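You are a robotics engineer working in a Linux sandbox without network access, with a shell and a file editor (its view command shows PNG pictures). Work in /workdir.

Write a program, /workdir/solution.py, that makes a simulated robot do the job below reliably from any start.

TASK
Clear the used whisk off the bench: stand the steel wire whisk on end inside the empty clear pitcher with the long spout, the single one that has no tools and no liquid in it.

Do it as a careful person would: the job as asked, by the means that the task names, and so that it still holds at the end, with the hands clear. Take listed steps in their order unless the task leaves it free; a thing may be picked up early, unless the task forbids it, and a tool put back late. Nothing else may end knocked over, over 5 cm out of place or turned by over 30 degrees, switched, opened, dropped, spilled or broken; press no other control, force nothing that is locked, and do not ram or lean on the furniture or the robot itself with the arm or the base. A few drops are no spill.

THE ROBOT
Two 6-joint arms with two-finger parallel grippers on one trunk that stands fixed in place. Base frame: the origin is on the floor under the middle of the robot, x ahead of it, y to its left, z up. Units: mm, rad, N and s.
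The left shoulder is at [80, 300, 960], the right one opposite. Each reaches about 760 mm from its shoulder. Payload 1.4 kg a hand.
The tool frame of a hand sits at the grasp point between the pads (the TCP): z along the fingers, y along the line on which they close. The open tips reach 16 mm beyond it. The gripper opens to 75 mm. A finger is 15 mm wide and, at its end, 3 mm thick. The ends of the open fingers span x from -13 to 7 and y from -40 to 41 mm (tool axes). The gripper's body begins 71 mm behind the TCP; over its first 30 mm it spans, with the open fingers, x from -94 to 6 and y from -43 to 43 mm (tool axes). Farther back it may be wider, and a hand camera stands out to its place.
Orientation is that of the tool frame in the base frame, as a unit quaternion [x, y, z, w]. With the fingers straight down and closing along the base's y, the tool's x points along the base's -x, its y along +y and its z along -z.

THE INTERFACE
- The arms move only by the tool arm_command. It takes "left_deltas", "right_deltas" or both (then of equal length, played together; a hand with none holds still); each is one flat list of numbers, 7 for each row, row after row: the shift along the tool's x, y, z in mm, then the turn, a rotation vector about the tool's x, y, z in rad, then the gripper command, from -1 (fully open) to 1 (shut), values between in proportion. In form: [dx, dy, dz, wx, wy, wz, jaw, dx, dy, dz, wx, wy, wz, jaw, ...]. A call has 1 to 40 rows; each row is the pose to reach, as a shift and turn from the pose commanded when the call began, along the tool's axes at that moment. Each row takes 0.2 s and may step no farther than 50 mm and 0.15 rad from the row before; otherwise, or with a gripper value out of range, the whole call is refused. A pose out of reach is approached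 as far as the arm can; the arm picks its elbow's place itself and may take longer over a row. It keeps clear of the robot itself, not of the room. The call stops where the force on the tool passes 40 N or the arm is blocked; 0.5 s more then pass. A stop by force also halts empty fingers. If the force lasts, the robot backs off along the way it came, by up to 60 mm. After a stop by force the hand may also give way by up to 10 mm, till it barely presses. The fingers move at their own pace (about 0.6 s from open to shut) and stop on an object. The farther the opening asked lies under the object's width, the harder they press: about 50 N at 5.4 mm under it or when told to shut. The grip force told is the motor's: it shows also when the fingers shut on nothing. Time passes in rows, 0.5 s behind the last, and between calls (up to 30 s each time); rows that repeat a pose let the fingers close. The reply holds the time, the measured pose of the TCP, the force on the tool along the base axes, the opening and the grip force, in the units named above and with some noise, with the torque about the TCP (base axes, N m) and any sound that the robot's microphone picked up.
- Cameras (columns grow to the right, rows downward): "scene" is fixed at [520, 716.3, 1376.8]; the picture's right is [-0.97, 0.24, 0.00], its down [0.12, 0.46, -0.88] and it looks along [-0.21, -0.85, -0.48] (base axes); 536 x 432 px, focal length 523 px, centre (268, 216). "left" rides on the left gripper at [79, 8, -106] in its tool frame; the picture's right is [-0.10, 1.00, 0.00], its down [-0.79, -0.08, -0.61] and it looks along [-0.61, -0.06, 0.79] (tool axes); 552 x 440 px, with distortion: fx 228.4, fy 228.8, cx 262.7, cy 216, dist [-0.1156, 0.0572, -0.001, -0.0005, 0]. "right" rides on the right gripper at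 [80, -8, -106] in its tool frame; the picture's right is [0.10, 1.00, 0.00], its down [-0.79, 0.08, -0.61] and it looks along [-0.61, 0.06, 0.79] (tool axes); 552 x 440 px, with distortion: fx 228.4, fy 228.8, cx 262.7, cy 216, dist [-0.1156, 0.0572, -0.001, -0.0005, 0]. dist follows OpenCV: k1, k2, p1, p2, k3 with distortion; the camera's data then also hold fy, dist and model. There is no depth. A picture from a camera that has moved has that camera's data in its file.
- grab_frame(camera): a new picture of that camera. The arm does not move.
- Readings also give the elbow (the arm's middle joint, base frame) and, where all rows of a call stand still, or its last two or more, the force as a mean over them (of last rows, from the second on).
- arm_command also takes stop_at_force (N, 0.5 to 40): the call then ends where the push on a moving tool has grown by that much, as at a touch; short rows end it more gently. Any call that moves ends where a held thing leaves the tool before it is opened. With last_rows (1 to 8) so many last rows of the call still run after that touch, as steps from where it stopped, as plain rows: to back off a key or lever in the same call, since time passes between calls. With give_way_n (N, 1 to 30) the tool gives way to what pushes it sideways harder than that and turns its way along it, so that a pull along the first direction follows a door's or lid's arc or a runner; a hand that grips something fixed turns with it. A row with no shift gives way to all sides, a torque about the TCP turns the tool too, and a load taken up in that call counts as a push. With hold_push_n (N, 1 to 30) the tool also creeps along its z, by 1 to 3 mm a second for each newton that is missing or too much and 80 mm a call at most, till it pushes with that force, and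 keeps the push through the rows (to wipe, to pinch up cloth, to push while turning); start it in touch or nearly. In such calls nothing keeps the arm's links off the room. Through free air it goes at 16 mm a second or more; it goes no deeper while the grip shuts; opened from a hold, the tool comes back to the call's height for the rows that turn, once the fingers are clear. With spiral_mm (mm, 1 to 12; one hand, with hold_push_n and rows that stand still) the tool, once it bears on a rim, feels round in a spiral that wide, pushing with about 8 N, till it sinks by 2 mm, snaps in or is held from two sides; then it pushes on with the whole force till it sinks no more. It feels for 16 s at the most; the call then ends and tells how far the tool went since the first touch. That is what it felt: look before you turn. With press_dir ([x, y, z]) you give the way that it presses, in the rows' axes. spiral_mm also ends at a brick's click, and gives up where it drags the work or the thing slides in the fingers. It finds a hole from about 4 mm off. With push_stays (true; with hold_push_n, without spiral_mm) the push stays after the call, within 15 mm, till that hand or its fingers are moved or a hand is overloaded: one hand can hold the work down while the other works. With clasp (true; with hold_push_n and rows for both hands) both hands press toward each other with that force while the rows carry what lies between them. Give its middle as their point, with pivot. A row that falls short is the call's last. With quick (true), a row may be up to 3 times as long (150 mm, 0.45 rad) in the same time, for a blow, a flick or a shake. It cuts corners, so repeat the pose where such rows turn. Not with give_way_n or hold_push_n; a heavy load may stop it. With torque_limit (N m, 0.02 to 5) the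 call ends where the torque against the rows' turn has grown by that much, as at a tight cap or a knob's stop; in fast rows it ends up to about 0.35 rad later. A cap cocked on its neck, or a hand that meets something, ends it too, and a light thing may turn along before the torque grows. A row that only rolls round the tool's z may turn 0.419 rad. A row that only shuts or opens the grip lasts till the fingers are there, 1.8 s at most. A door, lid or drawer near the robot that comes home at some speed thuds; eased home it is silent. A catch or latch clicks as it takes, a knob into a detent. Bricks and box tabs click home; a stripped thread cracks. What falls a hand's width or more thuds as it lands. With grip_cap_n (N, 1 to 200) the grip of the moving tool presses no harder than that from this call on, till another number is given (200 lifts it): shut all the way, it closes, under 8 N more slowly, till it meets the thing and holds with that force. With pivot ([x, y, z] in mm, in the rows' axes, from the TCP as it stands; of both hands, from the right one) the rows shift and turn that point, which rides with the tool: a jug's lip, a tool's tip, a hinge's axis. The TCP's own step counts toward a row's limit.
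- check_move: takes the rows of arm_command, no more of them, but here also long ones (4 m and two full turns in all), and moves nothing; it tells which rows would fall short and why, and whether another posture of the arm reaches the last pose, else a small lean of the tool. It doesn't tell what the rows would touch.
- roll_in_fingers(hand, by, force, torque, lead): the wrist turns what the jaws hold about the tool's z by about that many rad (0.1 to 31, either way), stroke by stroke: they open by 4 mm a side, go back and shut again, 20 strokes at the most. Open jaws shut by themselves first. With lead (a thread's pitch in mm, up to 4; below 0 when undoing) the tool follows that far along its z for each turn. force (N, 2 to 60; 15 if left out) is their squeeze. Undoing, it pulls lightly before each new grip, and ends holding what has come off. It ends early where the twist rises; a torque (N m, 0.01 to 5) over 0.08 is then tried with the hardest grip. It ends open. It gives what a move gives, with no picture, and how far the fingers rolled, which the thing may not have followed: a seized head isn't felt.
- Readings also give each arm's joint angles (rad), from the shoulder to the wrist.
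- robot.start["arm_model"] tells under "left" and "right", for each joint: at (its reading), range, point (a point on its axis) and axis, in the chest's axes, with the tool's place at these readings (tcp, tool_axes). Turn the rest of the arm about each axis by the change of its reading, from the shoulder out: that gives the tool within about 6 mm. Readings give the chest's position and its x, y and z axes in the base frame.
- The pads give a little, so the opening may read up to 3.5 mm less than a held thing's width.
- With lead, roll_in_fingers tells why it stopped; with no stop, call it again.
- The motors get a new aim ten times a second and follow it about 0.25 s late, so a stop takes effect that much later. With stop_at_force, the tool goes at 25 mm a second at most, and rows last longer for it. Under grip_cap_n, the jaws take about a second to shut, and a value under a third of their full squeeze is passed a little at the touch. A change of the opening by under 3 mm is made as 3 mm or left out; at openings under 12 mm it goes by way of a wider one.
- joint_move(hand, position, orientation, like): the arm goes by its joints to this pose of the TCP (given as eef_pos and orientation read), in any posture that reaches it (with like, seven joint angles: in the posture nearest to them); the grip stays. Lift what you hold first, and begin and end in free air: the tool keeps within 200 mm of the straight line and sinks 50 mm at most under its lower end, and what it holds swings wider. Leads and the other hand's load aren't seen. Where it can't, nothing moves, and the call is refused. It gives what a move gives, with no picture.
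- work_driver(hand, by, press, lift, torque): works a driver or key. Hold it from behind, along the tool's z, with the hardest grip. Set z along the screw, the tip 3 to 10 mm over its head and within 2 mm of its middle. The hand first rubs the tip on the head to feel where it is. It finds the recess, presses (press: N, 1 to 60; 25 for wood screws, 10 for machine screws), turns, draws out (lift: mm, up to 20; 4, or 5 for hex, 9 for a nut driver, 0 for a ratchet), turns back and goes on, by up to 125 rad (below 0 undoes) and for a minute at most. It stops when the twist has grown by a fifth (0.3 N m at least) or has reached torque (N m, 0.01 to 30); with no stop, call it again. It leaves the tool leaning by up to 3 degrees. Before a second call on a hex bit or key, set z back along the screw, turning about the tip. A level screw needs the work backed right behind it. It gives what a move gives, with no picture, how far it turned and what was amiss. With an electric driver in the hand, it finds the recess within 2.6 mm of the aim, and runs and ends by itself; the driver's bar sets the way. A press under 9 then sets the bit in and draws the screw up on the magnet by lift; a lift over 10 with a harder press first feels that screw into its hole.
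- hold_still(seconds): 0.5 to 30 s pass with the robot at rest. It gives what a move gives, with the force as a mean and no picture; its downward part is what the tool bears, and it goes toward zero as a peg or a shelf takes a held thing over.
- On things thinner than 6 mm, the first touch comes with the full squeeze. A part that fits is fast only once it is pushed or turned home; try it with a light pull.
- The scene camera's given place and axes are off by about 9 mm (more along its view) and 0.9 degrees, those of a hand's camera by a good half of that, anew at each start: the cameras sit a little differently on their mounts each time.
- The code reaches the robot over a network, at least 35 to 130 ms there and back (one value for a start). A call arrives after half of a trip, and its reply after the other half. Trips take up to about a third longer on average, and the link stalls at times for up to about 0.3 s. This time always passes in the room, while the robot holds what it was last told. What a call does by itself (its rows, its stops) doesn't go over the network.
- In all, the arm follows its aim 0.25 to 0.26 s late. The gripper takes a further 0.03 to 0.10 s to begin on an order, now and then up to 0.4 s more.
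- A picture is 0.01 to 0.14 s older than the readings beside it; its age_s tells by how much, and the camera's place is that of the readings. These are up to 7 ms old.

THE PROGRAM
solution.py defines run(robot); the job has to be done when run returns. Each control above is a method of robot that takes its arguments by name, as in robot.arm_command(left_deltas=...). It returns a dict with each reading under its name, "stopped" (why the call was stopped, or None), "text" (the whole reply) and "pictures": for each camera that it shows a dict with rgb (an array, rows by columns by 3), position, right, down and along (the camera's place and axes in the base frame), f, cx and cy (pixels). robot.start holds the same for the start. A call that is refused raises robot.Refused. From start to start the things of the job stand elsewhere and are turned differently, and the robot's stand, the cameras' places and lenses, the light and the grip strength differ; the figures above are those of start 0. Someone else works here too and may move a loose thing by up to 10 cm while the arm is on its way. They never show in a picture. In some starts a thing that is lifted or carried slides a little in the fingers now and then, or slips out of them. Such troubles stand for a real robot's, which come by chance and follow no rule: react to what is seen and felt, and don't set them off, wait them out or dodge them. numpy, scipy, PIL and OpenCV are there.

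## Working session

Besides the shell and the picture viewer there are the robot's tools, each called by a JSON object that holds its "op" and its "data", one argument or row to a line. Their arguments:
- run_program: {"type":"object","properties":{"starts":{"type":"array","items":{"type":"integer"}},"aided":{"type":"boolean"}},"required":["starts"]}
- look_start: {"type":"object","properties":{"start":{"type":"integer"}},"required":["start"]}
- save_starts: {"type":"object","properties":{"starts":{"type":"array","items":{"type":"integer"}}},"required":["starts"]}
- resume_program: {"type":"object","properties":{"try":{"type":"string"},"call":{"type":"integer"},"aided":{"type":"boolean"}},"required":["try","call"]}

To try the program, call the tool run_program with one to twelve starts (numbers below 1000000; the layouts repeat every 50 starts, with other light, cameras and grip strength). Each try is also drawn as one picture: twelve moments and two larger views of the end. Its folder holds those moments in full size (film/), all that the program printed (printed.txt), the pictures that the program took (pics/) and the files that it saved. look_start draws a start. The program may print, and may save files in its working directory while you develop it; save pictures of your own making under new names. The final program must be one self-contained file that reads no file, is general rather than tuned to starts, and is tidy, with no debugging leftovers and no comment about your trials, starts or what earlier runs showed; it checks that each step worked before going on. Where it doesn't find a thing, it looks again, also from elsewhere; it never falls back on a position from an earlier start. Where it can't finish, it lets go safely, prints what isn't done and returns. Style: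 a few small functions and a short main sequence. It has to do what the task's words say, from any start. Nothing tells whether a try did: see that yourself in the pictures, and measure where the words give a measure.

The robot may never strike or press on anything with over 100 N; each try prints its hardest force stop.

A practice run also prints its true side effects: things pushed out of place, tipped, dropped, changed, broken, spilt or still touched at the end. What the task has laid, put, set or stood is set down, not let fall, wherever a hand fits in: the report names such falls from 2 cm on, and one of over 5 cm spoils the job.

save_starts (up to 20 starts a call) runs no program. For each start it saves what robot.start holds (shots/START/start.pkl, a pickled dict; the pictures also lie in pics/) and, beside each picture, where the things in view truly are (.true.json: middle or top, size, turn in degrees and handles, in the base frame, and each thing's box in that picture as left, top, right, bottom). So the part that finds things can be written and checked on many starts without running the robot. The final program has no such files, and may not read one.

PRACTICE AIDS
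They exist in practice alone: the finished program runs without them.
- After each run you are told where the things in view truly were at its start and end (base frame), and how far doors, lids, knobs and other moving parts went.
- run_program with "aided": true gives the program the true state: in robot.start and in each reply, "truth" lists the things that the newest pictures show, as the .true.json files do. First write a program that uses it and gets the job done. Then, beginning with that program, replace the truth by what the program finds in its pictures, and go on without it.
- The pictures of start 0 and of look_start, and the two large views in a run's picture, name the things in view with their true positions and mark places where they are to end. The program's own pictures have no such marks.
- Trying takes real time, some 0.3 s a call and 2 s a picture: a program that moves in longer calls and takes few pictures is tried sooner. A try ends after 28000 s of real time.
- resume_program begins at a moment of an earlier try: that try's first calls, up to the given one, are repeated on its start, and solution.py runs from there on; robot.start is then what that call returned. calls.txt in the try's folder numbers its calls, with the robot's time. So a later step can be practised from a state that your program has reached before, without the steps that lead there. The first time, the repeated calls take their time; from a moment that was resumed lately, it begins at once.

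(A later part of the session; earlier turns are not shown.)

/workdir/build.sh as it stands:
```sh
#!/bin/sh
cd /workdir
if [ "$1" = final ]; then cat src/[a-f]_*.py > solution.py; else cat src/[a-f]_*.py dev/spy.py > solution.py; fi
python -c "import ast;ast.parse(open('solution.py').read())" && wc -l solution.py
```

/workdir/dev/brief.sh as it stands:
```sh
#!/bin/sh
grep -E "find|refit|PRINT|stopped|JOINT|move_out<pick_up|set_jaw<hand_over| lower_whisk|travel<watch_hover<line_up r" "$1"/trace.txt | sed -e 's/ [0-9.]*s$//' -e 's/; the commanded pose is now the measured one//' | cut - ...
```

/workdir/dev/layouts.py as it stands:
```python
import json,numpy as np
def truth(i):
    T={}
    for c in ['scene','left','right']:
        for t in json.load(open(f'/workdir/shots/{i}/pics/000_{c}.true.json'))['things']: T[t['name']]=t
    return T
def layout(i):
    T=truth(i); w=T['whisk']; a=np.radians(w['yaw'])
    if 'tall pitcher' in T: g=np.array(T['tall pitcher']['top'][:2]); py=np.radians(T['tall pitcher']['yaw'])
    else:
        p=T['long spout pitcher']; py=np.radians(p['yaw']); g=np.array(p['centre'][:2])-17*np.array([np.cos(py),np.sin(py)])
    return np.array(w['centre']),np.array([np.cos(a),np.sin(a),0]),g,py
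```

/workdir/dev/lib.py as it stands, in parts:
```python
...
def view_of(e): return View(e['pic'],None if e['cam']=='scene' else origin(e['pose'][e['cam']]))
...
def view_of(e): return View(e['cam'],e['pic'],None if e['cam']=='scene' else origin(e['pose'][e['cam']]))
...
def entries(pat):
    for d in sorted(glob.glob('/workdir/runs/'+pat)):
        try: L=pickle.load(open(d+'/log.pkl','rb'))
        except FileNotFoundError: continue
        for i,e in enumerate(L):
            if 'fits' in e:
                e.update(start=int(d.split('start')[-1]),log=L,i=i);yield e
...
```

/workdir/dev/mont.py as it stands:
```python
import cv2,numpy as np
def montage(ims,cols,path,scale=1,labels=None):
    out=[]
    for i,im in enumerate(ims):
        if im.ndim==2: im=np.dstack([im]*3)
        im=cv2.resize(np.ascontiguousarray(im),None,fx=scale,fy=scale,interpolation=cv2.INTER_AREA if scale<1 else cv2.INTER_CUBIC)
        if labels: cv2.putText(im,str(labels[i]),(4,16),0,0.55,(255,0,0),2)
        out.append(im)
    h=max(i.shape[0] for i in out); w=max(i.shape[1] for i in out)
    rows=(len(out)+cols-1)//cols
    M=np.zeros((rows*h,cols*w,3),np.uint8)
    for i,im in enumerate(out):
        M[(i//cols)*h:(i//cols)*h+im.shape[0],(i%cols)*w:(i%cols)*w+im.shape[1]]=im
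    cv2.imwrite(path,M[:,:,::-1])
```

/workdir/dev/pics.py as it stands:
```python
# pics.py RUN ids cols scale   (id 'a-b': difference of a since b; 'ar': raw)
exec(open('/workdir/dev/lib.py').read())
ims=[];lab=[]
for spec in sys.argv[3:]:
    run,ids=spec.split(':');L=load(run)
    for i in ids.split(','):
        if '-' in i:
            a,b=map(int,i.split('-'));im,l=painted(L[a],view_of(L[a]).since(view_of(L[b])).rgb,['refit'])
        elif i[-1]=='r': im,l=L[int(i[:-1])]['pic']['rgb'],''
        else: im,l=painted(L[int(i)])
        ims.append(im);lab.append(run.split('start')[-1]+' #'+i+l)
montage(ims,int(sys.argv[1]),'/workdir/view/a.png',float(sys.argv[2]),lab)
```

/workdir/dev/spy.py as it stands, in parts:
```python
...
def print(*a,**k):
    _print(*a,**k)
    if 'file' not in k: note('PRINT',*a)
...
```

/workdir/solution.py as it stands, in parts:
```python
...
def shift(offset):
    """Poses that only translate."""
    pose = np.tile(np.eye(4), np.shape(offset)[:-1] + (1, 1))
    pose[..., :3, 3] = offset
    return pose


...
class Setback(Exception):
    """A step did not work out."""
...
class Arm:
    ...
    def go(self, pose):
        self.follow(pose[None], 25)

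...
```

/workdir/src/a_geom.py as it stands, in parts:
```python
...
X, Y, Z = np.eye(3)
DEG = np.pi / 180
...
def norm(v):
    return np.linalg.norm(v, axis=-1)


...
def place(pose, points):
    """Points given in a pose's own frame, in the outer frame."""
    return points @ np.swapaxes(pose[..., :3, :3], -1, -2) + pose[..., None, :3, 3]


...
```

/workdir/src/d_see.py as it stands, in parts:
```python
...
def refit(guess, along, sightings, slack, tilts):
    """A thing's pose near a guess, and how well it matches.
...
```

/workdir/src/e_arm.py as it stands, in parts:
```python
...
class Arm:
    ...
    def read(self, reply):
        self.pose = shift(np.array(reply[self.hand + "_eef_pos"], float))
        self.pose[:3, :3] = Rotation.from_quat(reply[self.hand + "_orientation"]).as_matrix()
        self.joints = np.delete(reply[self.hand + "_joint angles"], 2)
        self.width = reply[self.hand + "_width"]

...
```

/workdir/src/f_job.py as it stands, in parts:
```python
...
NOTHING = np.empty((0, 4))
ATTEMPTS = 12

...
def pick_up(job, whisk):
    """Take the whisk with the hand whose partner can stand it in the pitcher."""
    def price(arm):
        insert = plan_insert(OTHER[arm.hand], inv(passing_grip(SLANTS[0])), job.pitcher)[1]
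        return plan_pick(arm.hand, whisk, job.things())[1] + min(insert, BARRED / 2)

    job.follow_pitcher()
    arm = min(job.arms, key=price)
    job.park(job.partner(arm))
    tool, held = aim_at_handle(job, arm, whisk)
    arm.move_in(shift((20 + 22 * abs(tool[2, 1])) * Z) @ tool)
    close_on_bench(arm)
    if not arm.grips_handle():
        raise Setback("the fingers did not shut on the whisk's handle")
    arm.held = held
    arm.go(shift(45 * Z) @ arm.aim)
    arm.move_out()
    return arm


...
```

```bash
cd /workdir && grep -hE "refind|refit line_up|touch_down<lower" runs/023_start{306,326,346}/trace.txt | cut -c1-150 | awk '!/touch_down/ || ++n%6==0' && cat > dev/fail.py <<'EOF'


# forced failures: the first pass and the first line-up
_sight_handle,_line_up=sight_handle,line_up
FAILS={'pass':1,'line':1}
def sight_handle(job,taker,guess,grip):
    r=_sight_handle(job,taker,guess,grip)
    if FAILS['pass']:
        FAILS['pass']-=1;raise Setback('forced: pass')
    return r
def line_up(job,holder):
    r=_line_up(job,holder)
    if FAILS['line']:
        FAILS['line']-=1;raise Setback('forced: line-up')
    return r
EOF
./build.sh && cat dev/fail.py >> solution.py
```

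```text
  refind #14 left 0.68 [-14. -37.  56.] [ 4.  4. -2.]
  refind #15 scene 0.70 [-15.  11. -11.] [-1. -1. -0.]
  refit line_up head_match [14] 0.95 [0.95] shift [7. 1. 3.] tilt [-1. -3.]
  refind #19 left 0.52 [-31. -50.  56.] [ 8.  2. -1.]
  refind #20 scene 0.82 [-15.  11. -12.] [-1. -1. -0.]
  refit line_up head_match [14, 19] 1.69 [0.89 0.8 ] shift [ 4. -1.  1.] tilt [ 2. -0.]
  refind #24 left 0.51 [-25. -33.  46.] [ 4.  5. -2.]
  refind #25 scene 0.67 [-15.  11. -12.] [-1. -1. -0.]
  refit line_up head_match [14, 19, 24] 2.19 [0.91 0.36 0.93] shift [12.  3.  1.] tilt [ 3. -1.]
141.4 touch_down<lower_whisk r [ 692. -202. 1102.] F [2. 0. 1.] w 11.2  ([673.0, -218.0, 1022.0], 90.0) [-19.   3.   5.] [ 672. -254.]
  refind #26 left 0.46 [ 1.  0. -1.] [-0.  0.  0.]
  refind #27 scene 0.29 [-25.  32. -33.] [-1.  1.  5.]
  refind #14 left 0.49 [ 18.  28. -37.] [ 5. -3. -4.]
  refind #15 scene 0.31 [ 20.  11. -33.] [-1.  0. -4.]
  refit line_up head_match [14] 0.88 [0.93] shift [-18.   2. -29.] tilt [ 2. -0.]
  refind #19 left 0.73 [  4.  28. -65.] [ 7. -2. -3.]
  refind #20 scene 0.21 [-49. -30.  17.] [-0.  0.  1.]
  refit line_up head_match [14, 19] 1.74 [0.91 0.88] shift [-12.   6. -30.] tilt [3. 1.]
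120.3 touch_down<lower_whisk r [ 413.    7. 1165.] F [0. 1. 2.] w 13.9  ([435.0, 22.0, 1048.0], -131.0) [14.  8. -2.] [458.  55.]
124.9 touch_down<lower_whisk r [ 412.    6. 1135.] F [1. 3. 4.] w 13.9  ([436.0, 22.0, 1018.0], -132.0) [14.  8. -2.] [458.  55.]
  refind #21 left 0.72 [-1. -0.  0.] [-0.  0. -1.]
  refind #14 left 0.74 [ -6.   2. -35.] [ 3. -1. -4.]
  refind #15 scene 0.98 [ 6. -4.  6.] [-1.  0.  0.]
  refit line_up head_match [14] 1.02 [1.03] shift [ 9.  2. -1.] tilt [-1.  1.]
  refind #19 left 0.73 [  4.  17. -38.] [ 6. -3. -1.]
  refind #20 scene 0.98 [ 6. -4.  6.] [-1.  0.  0.]
  refit line_up head_match [14, 19] 1.74 [1.02 0.73] shift [ 9.  2. -1.] tilt [-1.  1.]
117.9 touch_down<lower_whisk r [ 662. -171. 1126.] F [0. 0. 2.] w 12.2  ([658.0, -164.0, 1036.0], -146.0) [-9.  6. -1.] [ 689. -139.]
  refind #21 left 0.69 [ 2.  1. -1.] [ 0. -0.  1.]
  refind #22 scene 0.71 [ 1. -1. -3.] [-0.  0. -1.]
1116 solution.py
```

{"op": "run_program", "data": {
  "starts": [306,320,326,305],
  "aided": true
}}

```text
start 306: the program ran to its end; ended at 743 s after 525 calls; force stops 2, the hardest at 40 N; side effects: none; picture: runs/024_start306/film.png
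truly, at the start (base frame, mm): whisk middle [587.0, 281.0, 912.0], turned 100.0 degrees; tall pitcher top [672.0, -254.0, 904.0], turned -173.0 degrees; long spout pitcher middle [655.0, -256.0, 974.0], turned -173.0 degrees; batter jug middle [615.0, 670.0, 980.0], turned -70.0 degrees
truly, at the end (base frame, mm): whisk middle [611.0, 77.0, 912.0], turned -164.0 degrees; tall pitcher top [672.0, -254.0, 904.0], turned -173.0 degrees; long spout pitcher middle [655.0, -256.0, 974.0], turned -173.0 degrees
truly, parts that move: thermometer button slides from 0 (shut) to 2 (open) mm: -0 at the start, -0 to -0 on the way, -0 at the end; blender button slides from 0 (shut) to 2 (open) mm: -0 at the start, -0 to -0 on the way, -0 at the end
Setback: forced: pass
Setback: the left arm stopped: stopped in row 2 (left hand): the force on the tool passed its limit at 40 N (the readings are from after the stop); the commanded pose is now the measured one
Setback: the whisk left the right hand
Setback: the whisk's handle is not under the hand
Setback: the whisk's handle is not under the hand
Setback: the left arm stopped: stopped in row 1 (left hand): the force on the tool passed its limit at 40 N (the readings are from after the stop); the commanded pose is now the measured one
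Setback: the whisk's handle is not in front of the other hand
Setback: the whisk left the left hand
Setback: the whisk left the left hand
Setback: the whisk left the left hand
Setback: forced: line-up
Setback: the whisk left the left hand
Not done: the whisk is not seen standing in the pitcher.

start 320: the program ran to its end; ended at 367 s after 268 calls; force stops 0; side effects: none; picture: runs/024_start320/film.png
truly, at the start (base frame, mm): whisk middle [522.0, 29.0, 912.0], turned -86.0 degrees; tall pitcher top [710.0, -100.0, 904.0], turned 0.0 degrees; long spout pitcher middle [727.0, -100.0, 974.0], turned 0.0 degrees
truly, at the end (base frame, mm): whisk middle [667.0, -79.0, 1015.0], turned 157.0 degrees; tall pitcher top [710.0, -100.0, 904.0], turned 0.0 degrees
truly, parts that move: blender button slides from 0 (shut) to 2 (open) mm: -0 at the start, -0 to -0 on the way, -0 at the end
Setback: the whisk left the left hand
Setback: forced: pass
Setback: forced: line-up
The whisk stands in the pitcher.

start 326: the program ran to its end; ended at 386 s after 277 calls; force stops 0; side effects: none; picture: runs/024_start326/film.png
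truly, at the start (base frame, mm): whisk middle [449.0, 410.0, 912.0], turned 114.0 degrees; tall pitcher top [459.0, 55.0, 904.0], turned 56.0 degrees; batter jug middle [465.0, 870.0, 980.0], turned -70.0 degrees
truly, at the end (base frame, mm): whisk middle [460.0, 6.0, 1016.0], turned -96.0 degrees; tall pitcher top [459.0, 55.0, 904.0], turned 56.0 degrees; long spout pitcher middle [469.0, 69.0, 974.0], turned 56.0 degrees
truly, parts that move: blender button slides from 0 (shut) to 2 (open) mm: -0 at the start, -0 to -0 on the way, -0 at the end
Setback: forced: pass
Setback: forced: line-up
The whisk stands in the pitcher.

start 305: the program ran to its end; ended at 332 s after 240 calls; force stops 0; side effects: none; picture: runs/024_start305/film.png
truly, at the start (base frame, mm): whisk middle [475.0, 115.0, 912.0], turned 52.0 degrees; tall pitcher top [560.0, -250.0, 904.0], turned 0.0 degrees; batter jug middle [465.0, 620.0, 980.0], turned -70.0 degrees; long spout pitcher middle [577.0, -250.0, 974.0], turned 0.0 degrees; infrared thermometer middle [710.0, 390.0, 916.0], turned -78.0 degrees
truly, at the end (base frame, mm): whisk middle [515.0, -265.0, 1015.0], turned -176.0 degrees; tall pitcher top [560.0, -250.0, 904.0], turned 0.0 degrees; long spout pitcher middle [577.0, -250.0, 974.0], turned 0.0 degrees
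truly, parts that move: blender button slides from 0 (shut) to 2 (open) mm: -0 at the start, -0 to -0 on the way, -0 at the end; scoop release wire turns from 0 (shut) to 2 (open) degrees: -0 at the start, -0 to -0 on the way, -0 at the end
Setback: forced: pass
Setback: forced: line-up
The whisk stands in the pitcher.
```

```bash
cd /workdir && grep -E "find|refit|PRINT|stopped|JOINT|plan_pass|plan_lay|plan_pick|move_out<pick_up|set_jaw<hand_over|let_go|travel<hand_over| pick_up" runs/024_start306/trace.txt | grep -v "scene pitcher" | sed -e 's/ [0-9.]*s$//' -e 's/ \[ 672. -254.\]//' -e 's/(the readings.*measured one//' | cut -c1-175 | head -150
```

```text
  find #0 scene whisk 0.67 err [22. -9.] 3
  find #1 left whisk 0.79 err [-3. 20.] -2
  find #2 right whisk 0.84 err [-48.  23.] -5
  find #3 left whisk 0.73 err [-23. -30.] 6
  search plan_pick 4.26 [ 0.41 -0.31 -0.75]
  search plan_pick 16907.45 [-0.49 -0.73 -0.46]
  search plan_pick 4.26 [ 0.41 -0.31 -0.98]
  refit aim_at_handle near_match [5] 0.80 [0.88] shift [13. -4. 22.] tilt [-4.  7.]
  refit aim_at_handle near_match [6] 0.85 [0.88] shift [14.  0.  1.] tilt [-2. -0.]
47.0 pick_up l [597. 327. 971.] F [-14.  -2.  -6.] w 13.0  ([596.0, 282.0, 941.0], 100.0) [-23. -11.  -1.]
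48.0 move_out<pick_up l [583. 343. 980.] F [9. 2. 2.] w 13.0  ([585.0, 297.0, 954.0], 100.0) [-19.  -9.  -4.]
  search plan_pass 4.72 [ 593.58  180.8  1087.11   -1.07    1.88   -2.36    1.91    0.17]
56.9 travel<hand_over l [ 591.  183. 1088.] F [-7. -0. -3.] w 13.0  ([635.0, 180.0, 1036.0], -164.0) [ -2.   5. -26.]
61.6 travel<hand_over r [ 520.  117. 1098.] F [-5. -5.  2.] w 72.0  ([636.0, 179.0, 1035.0], -164.0) 
  refit sight_handle handle_match [8] 0.41 [0.45] shift [  6. -27. -18.] tilt [-7. -4.]
  refit sight_handle handle_match [9] 0.52 [0.57] shift [ 10. -27. -21.] tilt [-8. -0.]
  refit sight_handle handle_match [10] 0.55 [0.59] shift [  7. -20. -21.] tilt [-9.  2.]
PRINT Setback: forced: pass
  search plan_lay 8.91 [174.89   2.    -0.06]
90.9 set_jaw<let_go<lay_down<step_back l [610. 211. 944.] F [ 8. -1.  3.] w 55.1  ([614.0, 180.0, 912.0], 110.0) 
  find #11 scene whisk 0.72 err [ 19. -14.] 4
  find #12 left whisk 0.78 err [ 8. 20.] 2
  find #13 right whisk 0.55 err [  90. -124.] -22
  find #14 left whisk 0.71 err [-38. -17.] 4
  search plan_pick 3.63 [ 0.69 -0.17 -0.12]
  search plan_pick 10945.76 [-0.19 -0.73 -0.48]
  search plan_pick 3.63 [ 0.69 -0.17 -0.81]
  refit aim_at_handle near_match [16] 0.77 [0.8] shift [ 2.  5. 10.] tilt [-5.  6.]
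130.9 pick_up l [627. 201. 981.] F [-9.  2.  2.] w 13.0 stopped in row 2 (left hand): the force on the tool passed its limit at 40 N  ([597.0, 185.0, 912.0], 104.0) [-61. -37.
PRINT Setback: the left arm stopped: stopped in row 2 (left hand): the force on the tool passed its limit at 40 N 
  search plan_lay 2.01 [112.13   2.8    0.17]
149.5 set_jaw<let_go<lay_down<step_back l [560. 114. 932.] F [-9.  0.  3.] w 54.6  ([582.0, 128.0, 912.0], 158.0) 
  find #17 scene whisk 0.73 err [ -0. -27.] -1
  find #18 left whisk 0.71 err [ 8. -3.] 0
  find #19 right whisk 0.71 err [ -50. -207.] -158
  find #20 left whisk 0.60 err [-58.  11.] -5
  find #21 left whisk 0.73 err [-11.  32.] 2
  search plan_pick 0.92 [ 0.42  0.   -0.24]
  search plan_pick 8.21 [ 0.73 -0.37 -0.25]
  search plan_pick 0.92 [ 0.42  0.   -0.79]
  refit aim_at_handle near_match [23] 0.77 [0.86] shift [16. 28.  1.] tilt [-6.  2.]
  refit aim_at_handle near_match [24] 0.89 [0.96] shift [18.  4. -3.] tilt [-7. -0.]
204.9 pick_up l [564. 136. 954.] F [-12.   4.  -4.] w 13.0  ([574.0, 139.0, 917.0], 158.0) [-31.   7.  33.]
205.9 move_out<pick_up l [531. 148. 966.] F [12. -4.  4.] w 13.0  ([555.0, 145.0, 948.0], 159.0) [-10.   7.  16.]
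  search plan_pass 5.00 [ 595.35  178.66 1087.03   -1.03    1.95   -2.39   -4.      0.17]
212.4 travel<hand_over l [ 596.  178. 1054.] F [10.  2.  1.] w 13.0  ([625.0, 180.0, 1004.0], -137.0) [ -4.   4. -17.]
217.1 travel<hand_over r [ 536.  102. 1071.] F [-6. -5.  2.] w 72.0  ([625.0, 180.0, 1004.0], -137.0) 
  refit sight_handle handle_match [26] 0.46 [0.51] shift [ -7.  -7. -12.] tilt [ -5. -12.]
  refit sight_handle handle_match [27] 0.56 [0.61] shift [-11.   1. -15.] tilt [-9. -9.]
  refit sight_handle handle_match [28] 0.55 [0.6] shift [ -9.  -1. -15.] tilt [-12.  -6.]
225.2 set_jaw<hand_over r [ 593.  161. 1084.] F [-3. -3.  1.] w 13.0  ([625.0, 180.0, 1004.0], -139.0) 
228.2 set_jaw<let_go<hand_over l [ 595.  178. 1056.] F [ 1.  0. -2.] w 55.1  ([625.0, 180.0, 1004.0], -140.0) 
237.9 travel<watch_hover<line_up<line_up r [ 623.   32. 1178.] F [-1.  1. -1.] w 0.0 stopped in row 5 (right hand): the held thing left the tool; the commanded pose is now the
PRINT Setback: the whisk left the right hand
  find #31 scene whisk 0.81 err [-24. -18.] -3
  find #32 left whisk 0.34 err [ 66. 286.] 44
  find #33 right whisk 0.46 err [-113.   39.] 174
  find #34 left whisk 0.76 err [-27.  37.] -8
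  search plan_pick 8.88 [ 0.73  0.41 -0.1 ]
  search plan_pick 6.00 [ 0.73  0.12 -0.21]
  search plan_pick 8.88 [ 0.73  0.41 -0.3 ]
  refit aim_at_handle near_match [36] 0.71 [0.83] shift [18. 17. 31.] tilt [ 3. -6.]
  refit aim_at_handle near_match [37] 0.65 [0.73] shift [19.  1. 19.] tilt [-1. -2.]
  refit aim_at_handle near_match [38] 0.48 [0.62] shift [ 18. -21.  -4.] tilt [-1. 13.]
PRINT Setback: the whisk's handle is not under the hand
  find #39 scene whisk 0.82 err [-24. -18.] -4
  find #40 left whisk 0.58 err [ -3. -14.] -1
  find #41 right whisk 0.42 err [-115.   34.] 174
  find #42 left whisk 0.74 err [-24.  31.] -6
  search plan_pick 8.07 [ 0.73  0.38 -0.27]
  search plan_pick 4.89 [ 0.73  0.09 -0.85]
  search plan_pick 8.07 [ 0.73  0.38 -0.49]
  refit aim_at_handle near_match [44] 0.80 [0.99] shift [23. 14. 43.] tilt [ 1. -6.]
  refit aim_at_handle near_match [45] 0.56 [0.64] shift [22.  3. 15.] tilt [ 1. -1.]
  refit aim_at_handle near_match [46] 0.50 [0.58] shift [23. -3.  3.] tilt [1. 0.]
PRINT Setback: the whisk's handle is not under the hand
  find #47 scene whisk 0.82 err [-19. -21.] -4
  find #48 left whisk 0.52 err [ -6. -12.] -1
  find #49 right whisk 0.44 err [-120.   37.] 177
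  find #50 left whisk 0.69 err [-0. 10.] -2
  search plan_pick 7.06 [ 0.56  0.39 -0.17]
  search plan_pick 2.68 [ 0.7   0.02 -0.1 ]
  search plan_pick 7.06 [ 0.56  0.39 -0.22]
  refit aim_at_handle near_match [52] 0.84 [0.93] shift [23. -1. 15.] tilt [ 0. -1.]
  refit aim_at_handle near_match [53] 0.69 [0.78] shift [23. -6.  3.] tilt [-0. -1.]
313.3 go_exactly<aim_at_handle<pick_up l [553. -14. 982.] F [-4.  4. -4.] w 60.1 stopped in row 1 (left hand): the force on the tool passed its limit at 40 N  ([606.0, 50.0, 9
PRINT Setback: the left arm stopped: stopped in row 1 (left hand): the force on the tool passed its limit at 40 N 
  find #54 scene whisk 0.83 err [-22. -20.] -4
  find #55 left whisk 0.79 err [11. -2.] -7
  find #56 right whisk 0.43 err [ 28. 202.] -32
  find #57 left whisk 0.75 err [-20.  29.] -3
  search plan_pick 8.13 [ 0.69  0.39 -0.38]
  search plan_pick 4.08 [ 0.73  0.08 -0.65]
  search plan_pick 8.13 [ 0.69  0.39 -0.49]
  refit aim_at_handle near_match [59] 0.75 [0.87] shift [21. 13. 27.] tilt [ 5. -2.]
  refit aim_at_handle near_match [60] 0.73 [0.84] shift [24.  5. 19.] tilt [ 1. -1.]
  refit aim_at_handle near_match [61] 0.65 [0.74] shift [23.  1.  4.] tilt [ 1. -0.]
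356.8 pick_up l [552.  -6. 982.] F [-9.  9. -5.] w 13.3  ([605.0, 50.0, 954.0], -138.0) [-23.  10. -31.]
357.8 move_out<pick_up l [518. -15. 977.] F [ 7. -8.  3.] w 13.3  ([575.0, 42.0, 949.0], -138.0) [-22.   9. -35.]
  search plan_pass 10.14 [ 574.97  166.73 1062.44   -0.77    2.25   -1.83   -2.75    0.18]
364.0 travel<hand_over l [ 572.  167. 1068.] F [-0. -1.  0.] w 13.3  ([625.0, 173.0, 1003.0], -158.0) [-19.  13. -35.]
369.7 travel<hand_over r [ 531.   80. 1077.] F [-7. -4.  2.] w 72.3  ([625.0, 173.0, 1003.0], -158.0) 
  refit sight_handle handle_match [63] 0.36 [0.39] shift [-21.  -4.   3.] tilt [  3. -10.]
  refit sight_handle handle_match [64] 0.30 [0.32] shift [ -6. -10.  20.] tilt [ 3. -2.]
  refit sight_handle handle_match [65] 0.41 [0.45] shift [-15.   4.  -7.] tilt [  2. -11.]
  refit sight_handle handle_match [66] 0.51 [0.59] shift [-13.   9. -34.] tilt [ -4. -12.]
  refit sight_handle handle_match [67] 0.35 [0.36] shift [ 2. -4. 12.] tilt [-1. -3.]
PRINT Setback: the whisk's handle is not in front of the other hand
  search plan_lay 2.04 [118.57   2.83  -0.39]
403.3 set_jaw<let_go<lay_down<step_back l [573. 130. 936.] F [ 2. -1.  0.] w 54.9  ([632.0, 122.0, 912.0], 163.0) 
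  find #68 scene whisk 0.80 err [  8. -21.] -1
  find #69 left whisk 0.72 err [ 5. -2.] 0
  find #70 right whisk 0.60 err [ -77. -253.] -146
  find #71 left whisk 0.69 err [-18.  14.] 1
  search plan_pick 1.82 [ 0.58  0.01 -0.2 ]
  search plan_pick 14.81 [ 0.73 -0.54 -0.31]
  search plan_pick 1.82 [ 0.58  0.   -0.17]
  refit aim_at_handle near_match [73] 0.87 [0.91] shift [11. 12. -4.] tilt [-7.  2.]
445.4 pick_up l [611. 127. 979.] F [ 6. -2.  3.] w 0.0 stopped in row 2 (left hand): the held thing left the tool; the commanded pose is now the measured one ([621.0, 131.0, 9
PRINT Setback: the whisk left the left hand
  find #74 scene whisk 0.78 err [  7. -22.] -1
  find #75 left whisk 0.73 err [11. -0.] 0
  find #76 right whisk 0.65 err [ -78. -260.] -153
  find #77 left whisk 0.63 err [-48.  14.] -2
  find #78 left whisk 0.75 err [-31.  30.] 3
  search plan_pick 1.81 [ 0.58  0.01 -0.25]
  search plan_pick 13.06 [ 0.73 -0.5  -0.77]
  search plan_pick 1.81 [ 0.58  0.01 -0.61]
  refit aim_at_handle near_match [80] 0.82 [0.96] shift [24. 26. 23.] tilt [-4.  2.]
  refit aim_at_handle near_match [81] 0.90 [0.99] shift [20.  5. -7.] tilt [-8.  1.]
497.1 pick_up l [592. 140. 975.] F [-12.   3.  -4.] w 12.7  ([617.0, 138.0, 950.0], 160.0) [-20.   7.  18.]
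498.1 move_out<pick_up l [571. 147. 970.] F [10. -3.  2.] w 12.7  ([599.0, 144.0, 948.0], 160.0) [-17.   6.  15.]
  search plan_pass 7.51 [ 593.13  165.22 1073.16   -1.1     1.85   -2.3    -4.      0.17]
503.3 travel<hand_over l [ 550.  150. 1000.] F [-0.  1. -1.] w 0.0 stopped in row 5 (left hand): the held thing left the tool; the commanded pose is now the measured one ([586
PRINT Setback: the whisk left the left hand
  find #83 scene whisk 0.81 err [-20. -31.] -1
  find #84 left whisk 0.68 err [ 1. -2.] 1
  find #85 right whisk 0.68 err [ -55. -108.] -165
  find #86 left whisk 0.74 err [-31.  11.] 2
  search plan_pick 1.26 [ 0.48  0.02 -0.02]
  search plan_pick 11.70 [ 0.73 -0.46 -0.6 ]
  search plan_pick 1.26 [ 0.48  0.02 -0.14]
  refit aim_at_handle near_match [88] 0.90 [0.92] shift [5. 8. 4.] tilt [-5.  2.]
550.4 pick_up l [575. 141. 972.] F [ 4. -1.  3.] w 0.0 stopped in row 2 (left hand): the held thing left the tool; the commanded pose is now the measured one ([580.0, 149.0, 9
PRINT Setback: the whisk left the left hand
  find #89 scene whisk 0.81 err [ -1. -24.] -1
  find #90 left whisk 0.70 err [ 3. -1.] 2
  find #91 right whisk 0.64 err [ -81. -138.] 8
  find #92 left whisk 0.75 err [-48.   1.] -1
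  search plan_pick 1.37 [ 0.51  0.01 -1.  ]
```

View /workdir/runs/024_start306/film.png

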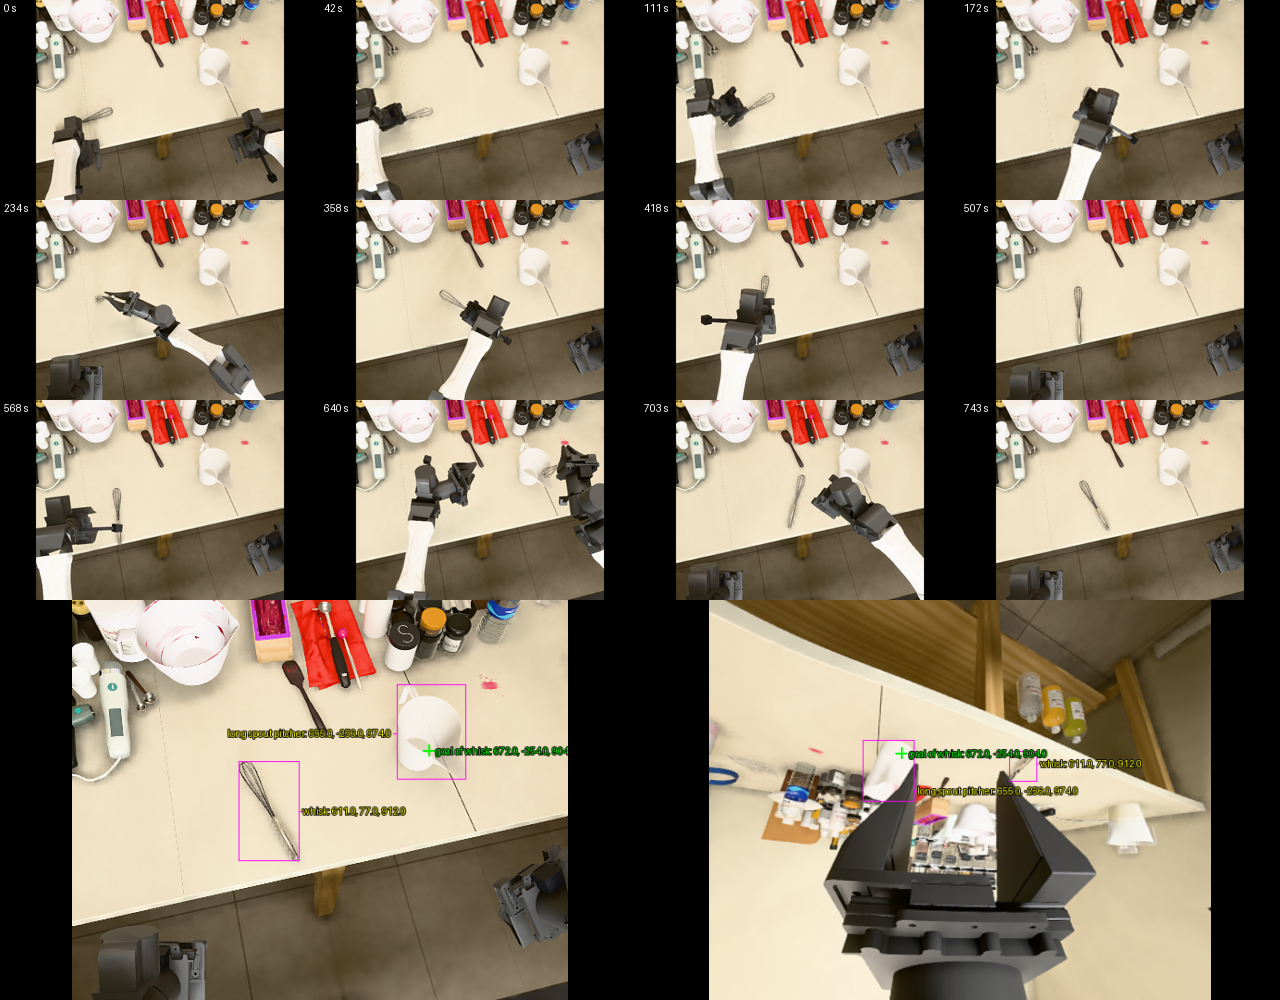

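```bash
cd /workdir && awk '($1+0>124 && $1+0<136) || ($1+0>309 && $1+0<316)' runs/024_start306/trace.txt | cut -c1-200 | sed 's/(the readings.*//' ; grep -E "^(130.9|313.3|129|312)" runs/024_start306/texts.txt | tr '|' '\n' | grep -E "clock|left_joint|left_cont|stopped|left_ft" | cut -c1-220; python dev/pics.py 3 1 024_start306:36,37,38,44,45,46
```

```text
125.7 set_jaw<close_on_bench<pick_up l [625. 201. 936.] F [-5.  0.  0.] w 23.7  ([621.0, 183.0, 912.0], 106.0)  [ 672. -254.]
126.4 touch_down<close_on_bench<pick_up l [625. 201. 936.] F [8. 1. 7.] w 23.9  ([621.0, 183.0, 912.0], 106.0)  [ 672. -254.]
127.2 touch_down<close_on_bench<pick_up l [624. 201. 935.] F [-13.   1.  -2.] w 23.7  ([621.0, 183.0, 912.0], 106.0)  [ 672. -254.]
129.0 set_jaw<close_on_bench<pick_up l [626. 201. 936.] F [-10.   1.  -0.] w 13.0  ([626.0, 184.0, 912.0], 103.0)  [ 672. -254.]
130.9 pick_up l [627. 201. 981.] F [-9.  2.  2.] w 13.0 stopped in row 2 (left hand): the force on the tool passed its limit at 40 N 
131.9 move_out<step_back l [600. 230. 952.] F [13.  1.  4.] w 13.0  ([593.0, 208.0, 932.0], 104.0) [-14. -13.  25.] [ 672. -254.]
135.2 travel<lay_down<step_back l [544. 134. 990.] F [ 6. -1.  4.] w 13.0  ([563.0, 136.0, 973.0], 157.0) [-5.  9. 23.] [ 672. -254.]
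309.2 go_exactly<aim_at_handle<pick_up l [542.  -3. 979.] F [-9.  8. -5.] w 60.1  ([607.0, 49.0, 912.0], -137.0)  [ 672. -254.]
310.0 go_exactly<aim_at_handle<pick_up l [537.  -1. 964.] F [ 9. -6.  3.] w 60.1  ([607.0, 49.0, 912.0], -137.0)  [ 672. -254.]
311.2 go_exactly<aim_at_handle<pick_up l [538.  -5. 949.] F [-0.  2. -1.] w 60.1  ([607.0, 49.0, 912.0], -137.0)  [ 672. -254.]
312.2 go_exactly<aim_at_handle<pick_up l [549. -14. 972.] F [-21.  18. -13.] w 60.1  ([607.0, 49.0, 912.0], -137.0)  [ 672. -254.]
313.3 go_exactly<aim_at_handle<pick_up l [553. -14. 982.] F [-4.  4. -4.] w 60.1 stopped in row 1 (left hand): the force on the tool passed its limit at 40 N 
129.0 clock: 129.0 
 left_contact_force: [-9.7, 0.9, -0.1] 
 left_ft_torque: [-0.04, -0.07, -0.05] 
 left_joint angles: [0.061, 0.922, 0.0, 0.764, 0.97, 0.953, -1.098] 
130.9 clock: 130.9 
 left_contact_force: [-9.1, 1.8, 1.5] 
 left_ft_torque: [0.13, 0.46, 0.05] 
 left_joint angles: [0.058, 0.967, 0.0, 0.51, 1.154, 0.942, -1.1] 
 stopped in row 2 (left hand): the force on the tool passed its limit at 40 N (the readings are from after the stop); the commanded pose is now the measured one
312.2 clock: 312.2 
 left_contact_force: [-20.9, 17.8, -12.7] 
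 left_ft_torque: [-0.34, -0.5, -0.04] 
 left_joint angles: [0.642, 1.023, 0.0, 0.408, 1.25, 2.068, 1.389] 
313.3 clock: 313.3 
 left_contact_force: [-3.6, 4.0, -3.9] 
 left_ft_torque: [-0.02, 0.08, 0.01] 
 left_joint angles: [0.642, 0.955, 0.0, 0.515, 1.162, 2.082, 1.382] 
 stopped in row 1 (left hand): the force on the tool passed its limit at 40 N (the readings are from after the stop); the commanded pose is now the measured one
```

View /workdir/view/a.png

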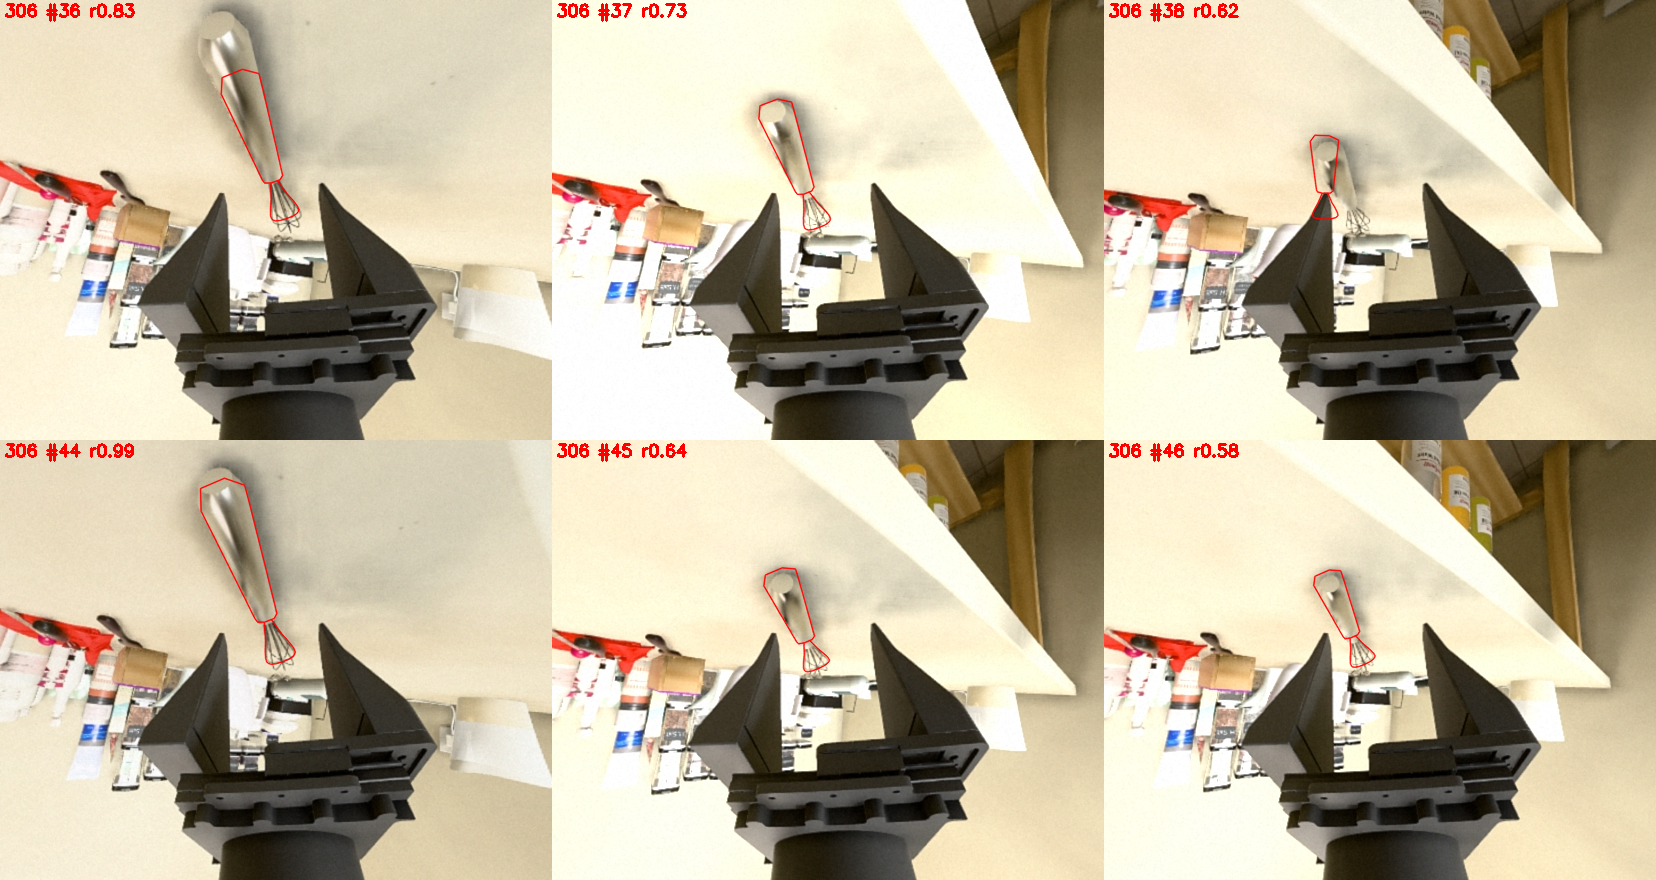

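```bash
cd /workdir && cat > dev/slack.py <<'EOF'
exec(open('/workdir/dev/lib.py').read())
for pat in sys.argv[1:]:
  for e in entries(pat):
    for name,seen,m,g,x in e['fits']:
        if name!='refit' or x[0]!='near_match': continue
        _,guess,along,T,slack,tilt=x;v=view_of(e);out=[]
        for s in (8,12):
            W,sc=refit(guess,along,[(v.near_match,T)],(s,15,15),[5*DEG]*2);d=inv(guess)@W
            out.append((sc,place(d,along*Z[None])[0]-along*Z))
        print(e['start'],e['i'],'%.2f %.2f'%(out[0][0],out[1][0]),out[0][1].round(),out[1][1].round(),'DIFF' if norm((out[0][1]-out[1][1])[1:])>6 else '',flush=True)
EOF
(python dev/slack.py '022_*' '024_*' '019_*' > view/reg1.txt &  python dev/slack.py '017_*' '018_*' '020_*' '023_*' > view/reg2.txt; wait); cat view/reg1.txt view/reg2.txt | wc -l;  cat view/reg1.txt view/reg2.txt | grep DIFF; echo; cat view/reg1.txt view/reg2.txt | awk '$3<0.62' | grep -v DIFF
```

```text
143
306 50 0.90 0.90 [12. 19.  9.] [22.  9. 27.] DIFF
306 72 0.36 0.62 [ 27. -22.  26.] [ 38. -21.  15.] DIFF
306 80 0.38 0.63 [  8.  40. -13.] [ 36. -20.  19.] DIFF
306 93 0.39 0.59 [ 24. -24.  33.] [ 36. -20.  17.] DIFF
306 109 0.40 0.59 [ 24. -24.  26.] [ 37. -19.  11.] DIFF
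306 117 0.38 0.45 [ 4. 45. -1.] [ 28. -25.  27.] DIFF
306 125 0.37 0.48 [  4.  41. -15.] [ 35. -15.  20.] DIFF
306 133 0.36 0.50 [ 6. 44. -0.] [ 37. -22.  15.] DIFF
306 38 0.48 0.51 [ 18. -21.  -4.] [ 21. -18.   5.] DIFF
306 44 0.74 0.85 [14. 11. 31.] [23. 14. 43.] DIFF
306 59 0.74 0.81 [19. 12. 22.] [24. 13. 34.] DIFF
306 88 0.90 0.89 [5. 8. 4.] [13.  8. 15.] DIFF
203 6 0.76 0.77 [  9.   3. -13.] [ 14.   1. -20.] DIFF
204 6 0.91 0.93 [ 9. 11. 28.] [14. 10. 17.] DIFF
208 6 0.90 0.87 [ 8.  7. 15.] [19.  5. -8.] DIFF
208 7 0.87 0.81 [ 7.  0. -1.] [ 19.  -0. -27.] DIFF
106 4 0.70 0.77 [10. -9. 43.] [ 20. -11.  52.] DIFF
106 5 0.77 0.82 [ 8.  4. 48.] [22.  0. 55.] DIFF
106 6 0.67 0.68 [ 2. 14. 34.] [16. 10. 46.] DIFF
106 7 0.63 0.61 [ -7. -25.  52.] [-12. -24.  38.] DIFF
206 4 0.67 0.75 [13. -7. 15.] [18. -7. 24.] DIFF
206 5 0.82 0.84 [ 2.  2. -9.] [14. -1.  2.] DIFF
213 9 0.84 0.85 [ 0. 12. 14.] [-9. 14. 22.] DIFF
220 7 0.90 0.90 [10.  2. -9.] [ 17.   1. -22.] DIFF
203 11 0.79 0.81 [-4. -3. -4.] [  7.  -4. -18.] DIFF
203 12 0.90 0.79 [-0.  3.  9.] [14.  2. -9.] DIFF
253 5 0.56 0.52 [  2.  28. -59.] [  0.  29. -41.] DIFF
317 13 0.84 0.85 [ 3.  9. 13.] [11.  9. 21.] DIFF

306 64 0.37 0.43 [ 26. -27.  26.] [ 27. -24.  30.] 
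306 101 0.40 0.41 [ 8. 41. -8.] [ 9. 41. -5.] 
306 45 0.56 0.60 [22.  3. 15.] [22.  3. 16.] 
306 46 0.50 0.54 [23. -3.  3.] [23. -3.  3.] 
200 5 0.37 0.38 [ -5. -32.  13.] [ -4. -30.   8.] 
202 5 0.31 0.32 [  6.  38. -10.] [ 8. 38. -9.] 
205 5 0.48 0.52 [ 18.  42. -44.] [ 23.  41. -42.] 
116 5 0.61 0.72 [22.  9. 27.] [27. 11. 27.] 
203 5 0.43 0.47 [ 12.  49. -42.] [  9.  52. -40.] 
```

```bash
cd /workdir && python - <<'EOF'
def sub(path, old, new):
    s = open(path).read()
    assert s.count(old) == 1, (path, old, s.count(old))
    open(path, "w").write(s.replace(old, new))
sub("src/f_job.py", "    arm.go(shift(45 * Z) @ arm.aim)\n", "    arm.go(shift(45 * Z - 15 * X) @ arm.aim)\n")
sub("src/f_job.py", "ATTEMPTS = 12", "ATTEMPTS = 20")
EOF
./build.sh final; awk 'length>120{print FILENAME": "FNR": "length}' solution.py; mkdir -p old/v20; cp src/*.py old/v20/; cp solution.py old/final_v20.py; diff old/final_v19.py solution.py
```

```text
1049 solution.py
6a7
> from functools import partial
265c266
<     """A tool pose that lays the held whisk on the free part of the bench, where both hands reach it."""
---
>     """A tool pose that lays the held whisk head first on the free part of the bench, where both hands reach it."""
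267c268
<         return shift(vectors(middle, y, BENCH)) @ turn(Z, yaw) @ LYING @ turn(Z, spin)
---
>         return shift(vectors(middle, y, BENCH)) @ turn(Z, yaw) @ LYING @ turn(Y, 10 * DEG) @ turn(Z, spin)
286c287,289
<     inserts = [min(plan_insert(taker, inv(passing_grip(slant)), pitcher)[1], 20) for slant in SLANTS]
---
>     inserts = np.array([plan_insert(taker, inv(passing_grip(slant)), pitcher)[1] for slant in SLANTS])
>     if inserts.min() >= BARRED:
>         raise Setback(f"the {taker} hand does not reach the pitcher")
306c309,310
<                 + 5 * want(-(sight * give[:, :3, 2]).sum(-1), -1.01, 0) + np.interp(parameters[-1], SLANTS, inserts))
---
>                 + 5 * want(-(sight * give[:, :3, 2]).sum(-1), -1.01, 0)
>                 + np.interp(parameters[-1], SLANTS, np.minimum(inserts, 20)))
502,503c506,507
<     def find(self, thing, area, turned=None):
<         """The pose on the bench at which a thing matches best within an area, and near its turn if that is known."""
---
>     def find(self, thing, area):
>         """The pose on the bench at which a thing matches best within an area."""
512c516
<         yaws = np.arange(4)[:, None] * np.pi / 2 + [0, 1.7] if turned is None else [(turned - 0.25, turned + 0.25)] * 4
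---
>         yaws = np.arange(4)[:, None] * np.pi / 2 + [0, 1.7]
518a523,528
>     def refind(self, thing, pose):
>         """The same for a thing whose pose is known, left shifted and tilted by all the errors of the camera."""
>         tilts = [1.25 * self.doubt, 1.25 * self.doubt, 6 * DEG]
>         found, score = refit(pose, thing.height, [(partial(thing.match, self), inv(self.camera))], 40, tilts)
>         return Sighting(found, inv(self.camera) @ found, score)
> 
579,580c589,590
< def refit(guess, along, sightings, slack, tilt):
<     """A whisk's pose near a guess, and how well it matches.
---
> def refit(guess, along, sightings, slack, tilts):
>     """A thing's pose near a guess, and how well it matches.
583c593
<     The guess may be off by slack at the point along its axis, and by tilt about that point.
---
>     The guess may be off by slack at the point along its z, and by tilts about two or three axes through that point.
585,586c595,596
<     def poses(x, y, z, about_x, about_y):
<         return guess @ shift(vectors(x, y, z + along)) @ turn(vectors(about_x, about_y, 0)) @ shift(-along * Z)
---
>     def poses(x, y, z, about_x, about_y, about_z=0):
>         return guess @ shift(vectors(x, y, z + along)) @ turn(vectors(about_x, about_y, about_z)) @ shift(-along * Z)
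592c602
<     doubt = np.r_[slack * np.ones(3), tilt, tilt]
---
>     doubt = np.r_[slack * np.ones(3), tilts]
707a718
> EASY_REACH = 610.0  # the x up to which both hands get at a thing that lies between them
709c720
< ATTEMPTS = 12
---
> ATTEMPTS = 20
791c802
<     job.middle = max(job.middle, origin(job.pitcher)[0])
---
>     job.middle = np.clip(origin(job.pitcher)[0], job.middle, EASY_REACH)
812c823
<         fitted, score = refit(whisk, PICK_ALONG, [(view.near_match, inv(view.camera))], (8, 15, 15), 5 * DEG)
---
>         fitted, score = refit(whisk, PICK_ALONG, [(view.near_match, inv(view.camera))], (8, 15, 15), [5 * DEG] * 2)
856c867
<     arm.go(shift(45 * Z) @ arm.aim)
---
>     arm.go(shift(45 * Z - 15 * X) @ arm.aim)
867c878
<         fits.append(refit(guess, 190, [(view.handle_match, inv(view.camera))], 19, 6.5 * DEG))
---
>         fits.append(refit(guess, 190, [(view.handle_match, inv(view.camera))], 19, [6.5 * DEG] * 2))
932c943
<         found = view.find(PITCHER, around(job.pitcher, 110), bearing(job.pitcher[:3, 0]))
---
>         found = view.refind(PITCHER, job.pitcher)
935c946
<             tool = found.seen @ inv(found.pose) @ shift(origin(found.pose) - origin(job.pitcher)) @ holder.pose
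---
>             tool = found.seen @ inv(job.pitcher) @ holder.pose
952c963
<         held, _ = refit(gripped, 170, sightings.values(), 15, 7 * DEG)
---
>         held, _ = refit(gripped, 170, sightings.values(), 15, [7 * DEG] * 2)
970c981
<         found = job.look(camera).find(PITCHER, around(pose, 130))
---
>         found = job.look(camera).refind(PITCHER, pose)
1002c1013
<     arm.touch_down(72)
---
>     arm.touch_down(96)
```

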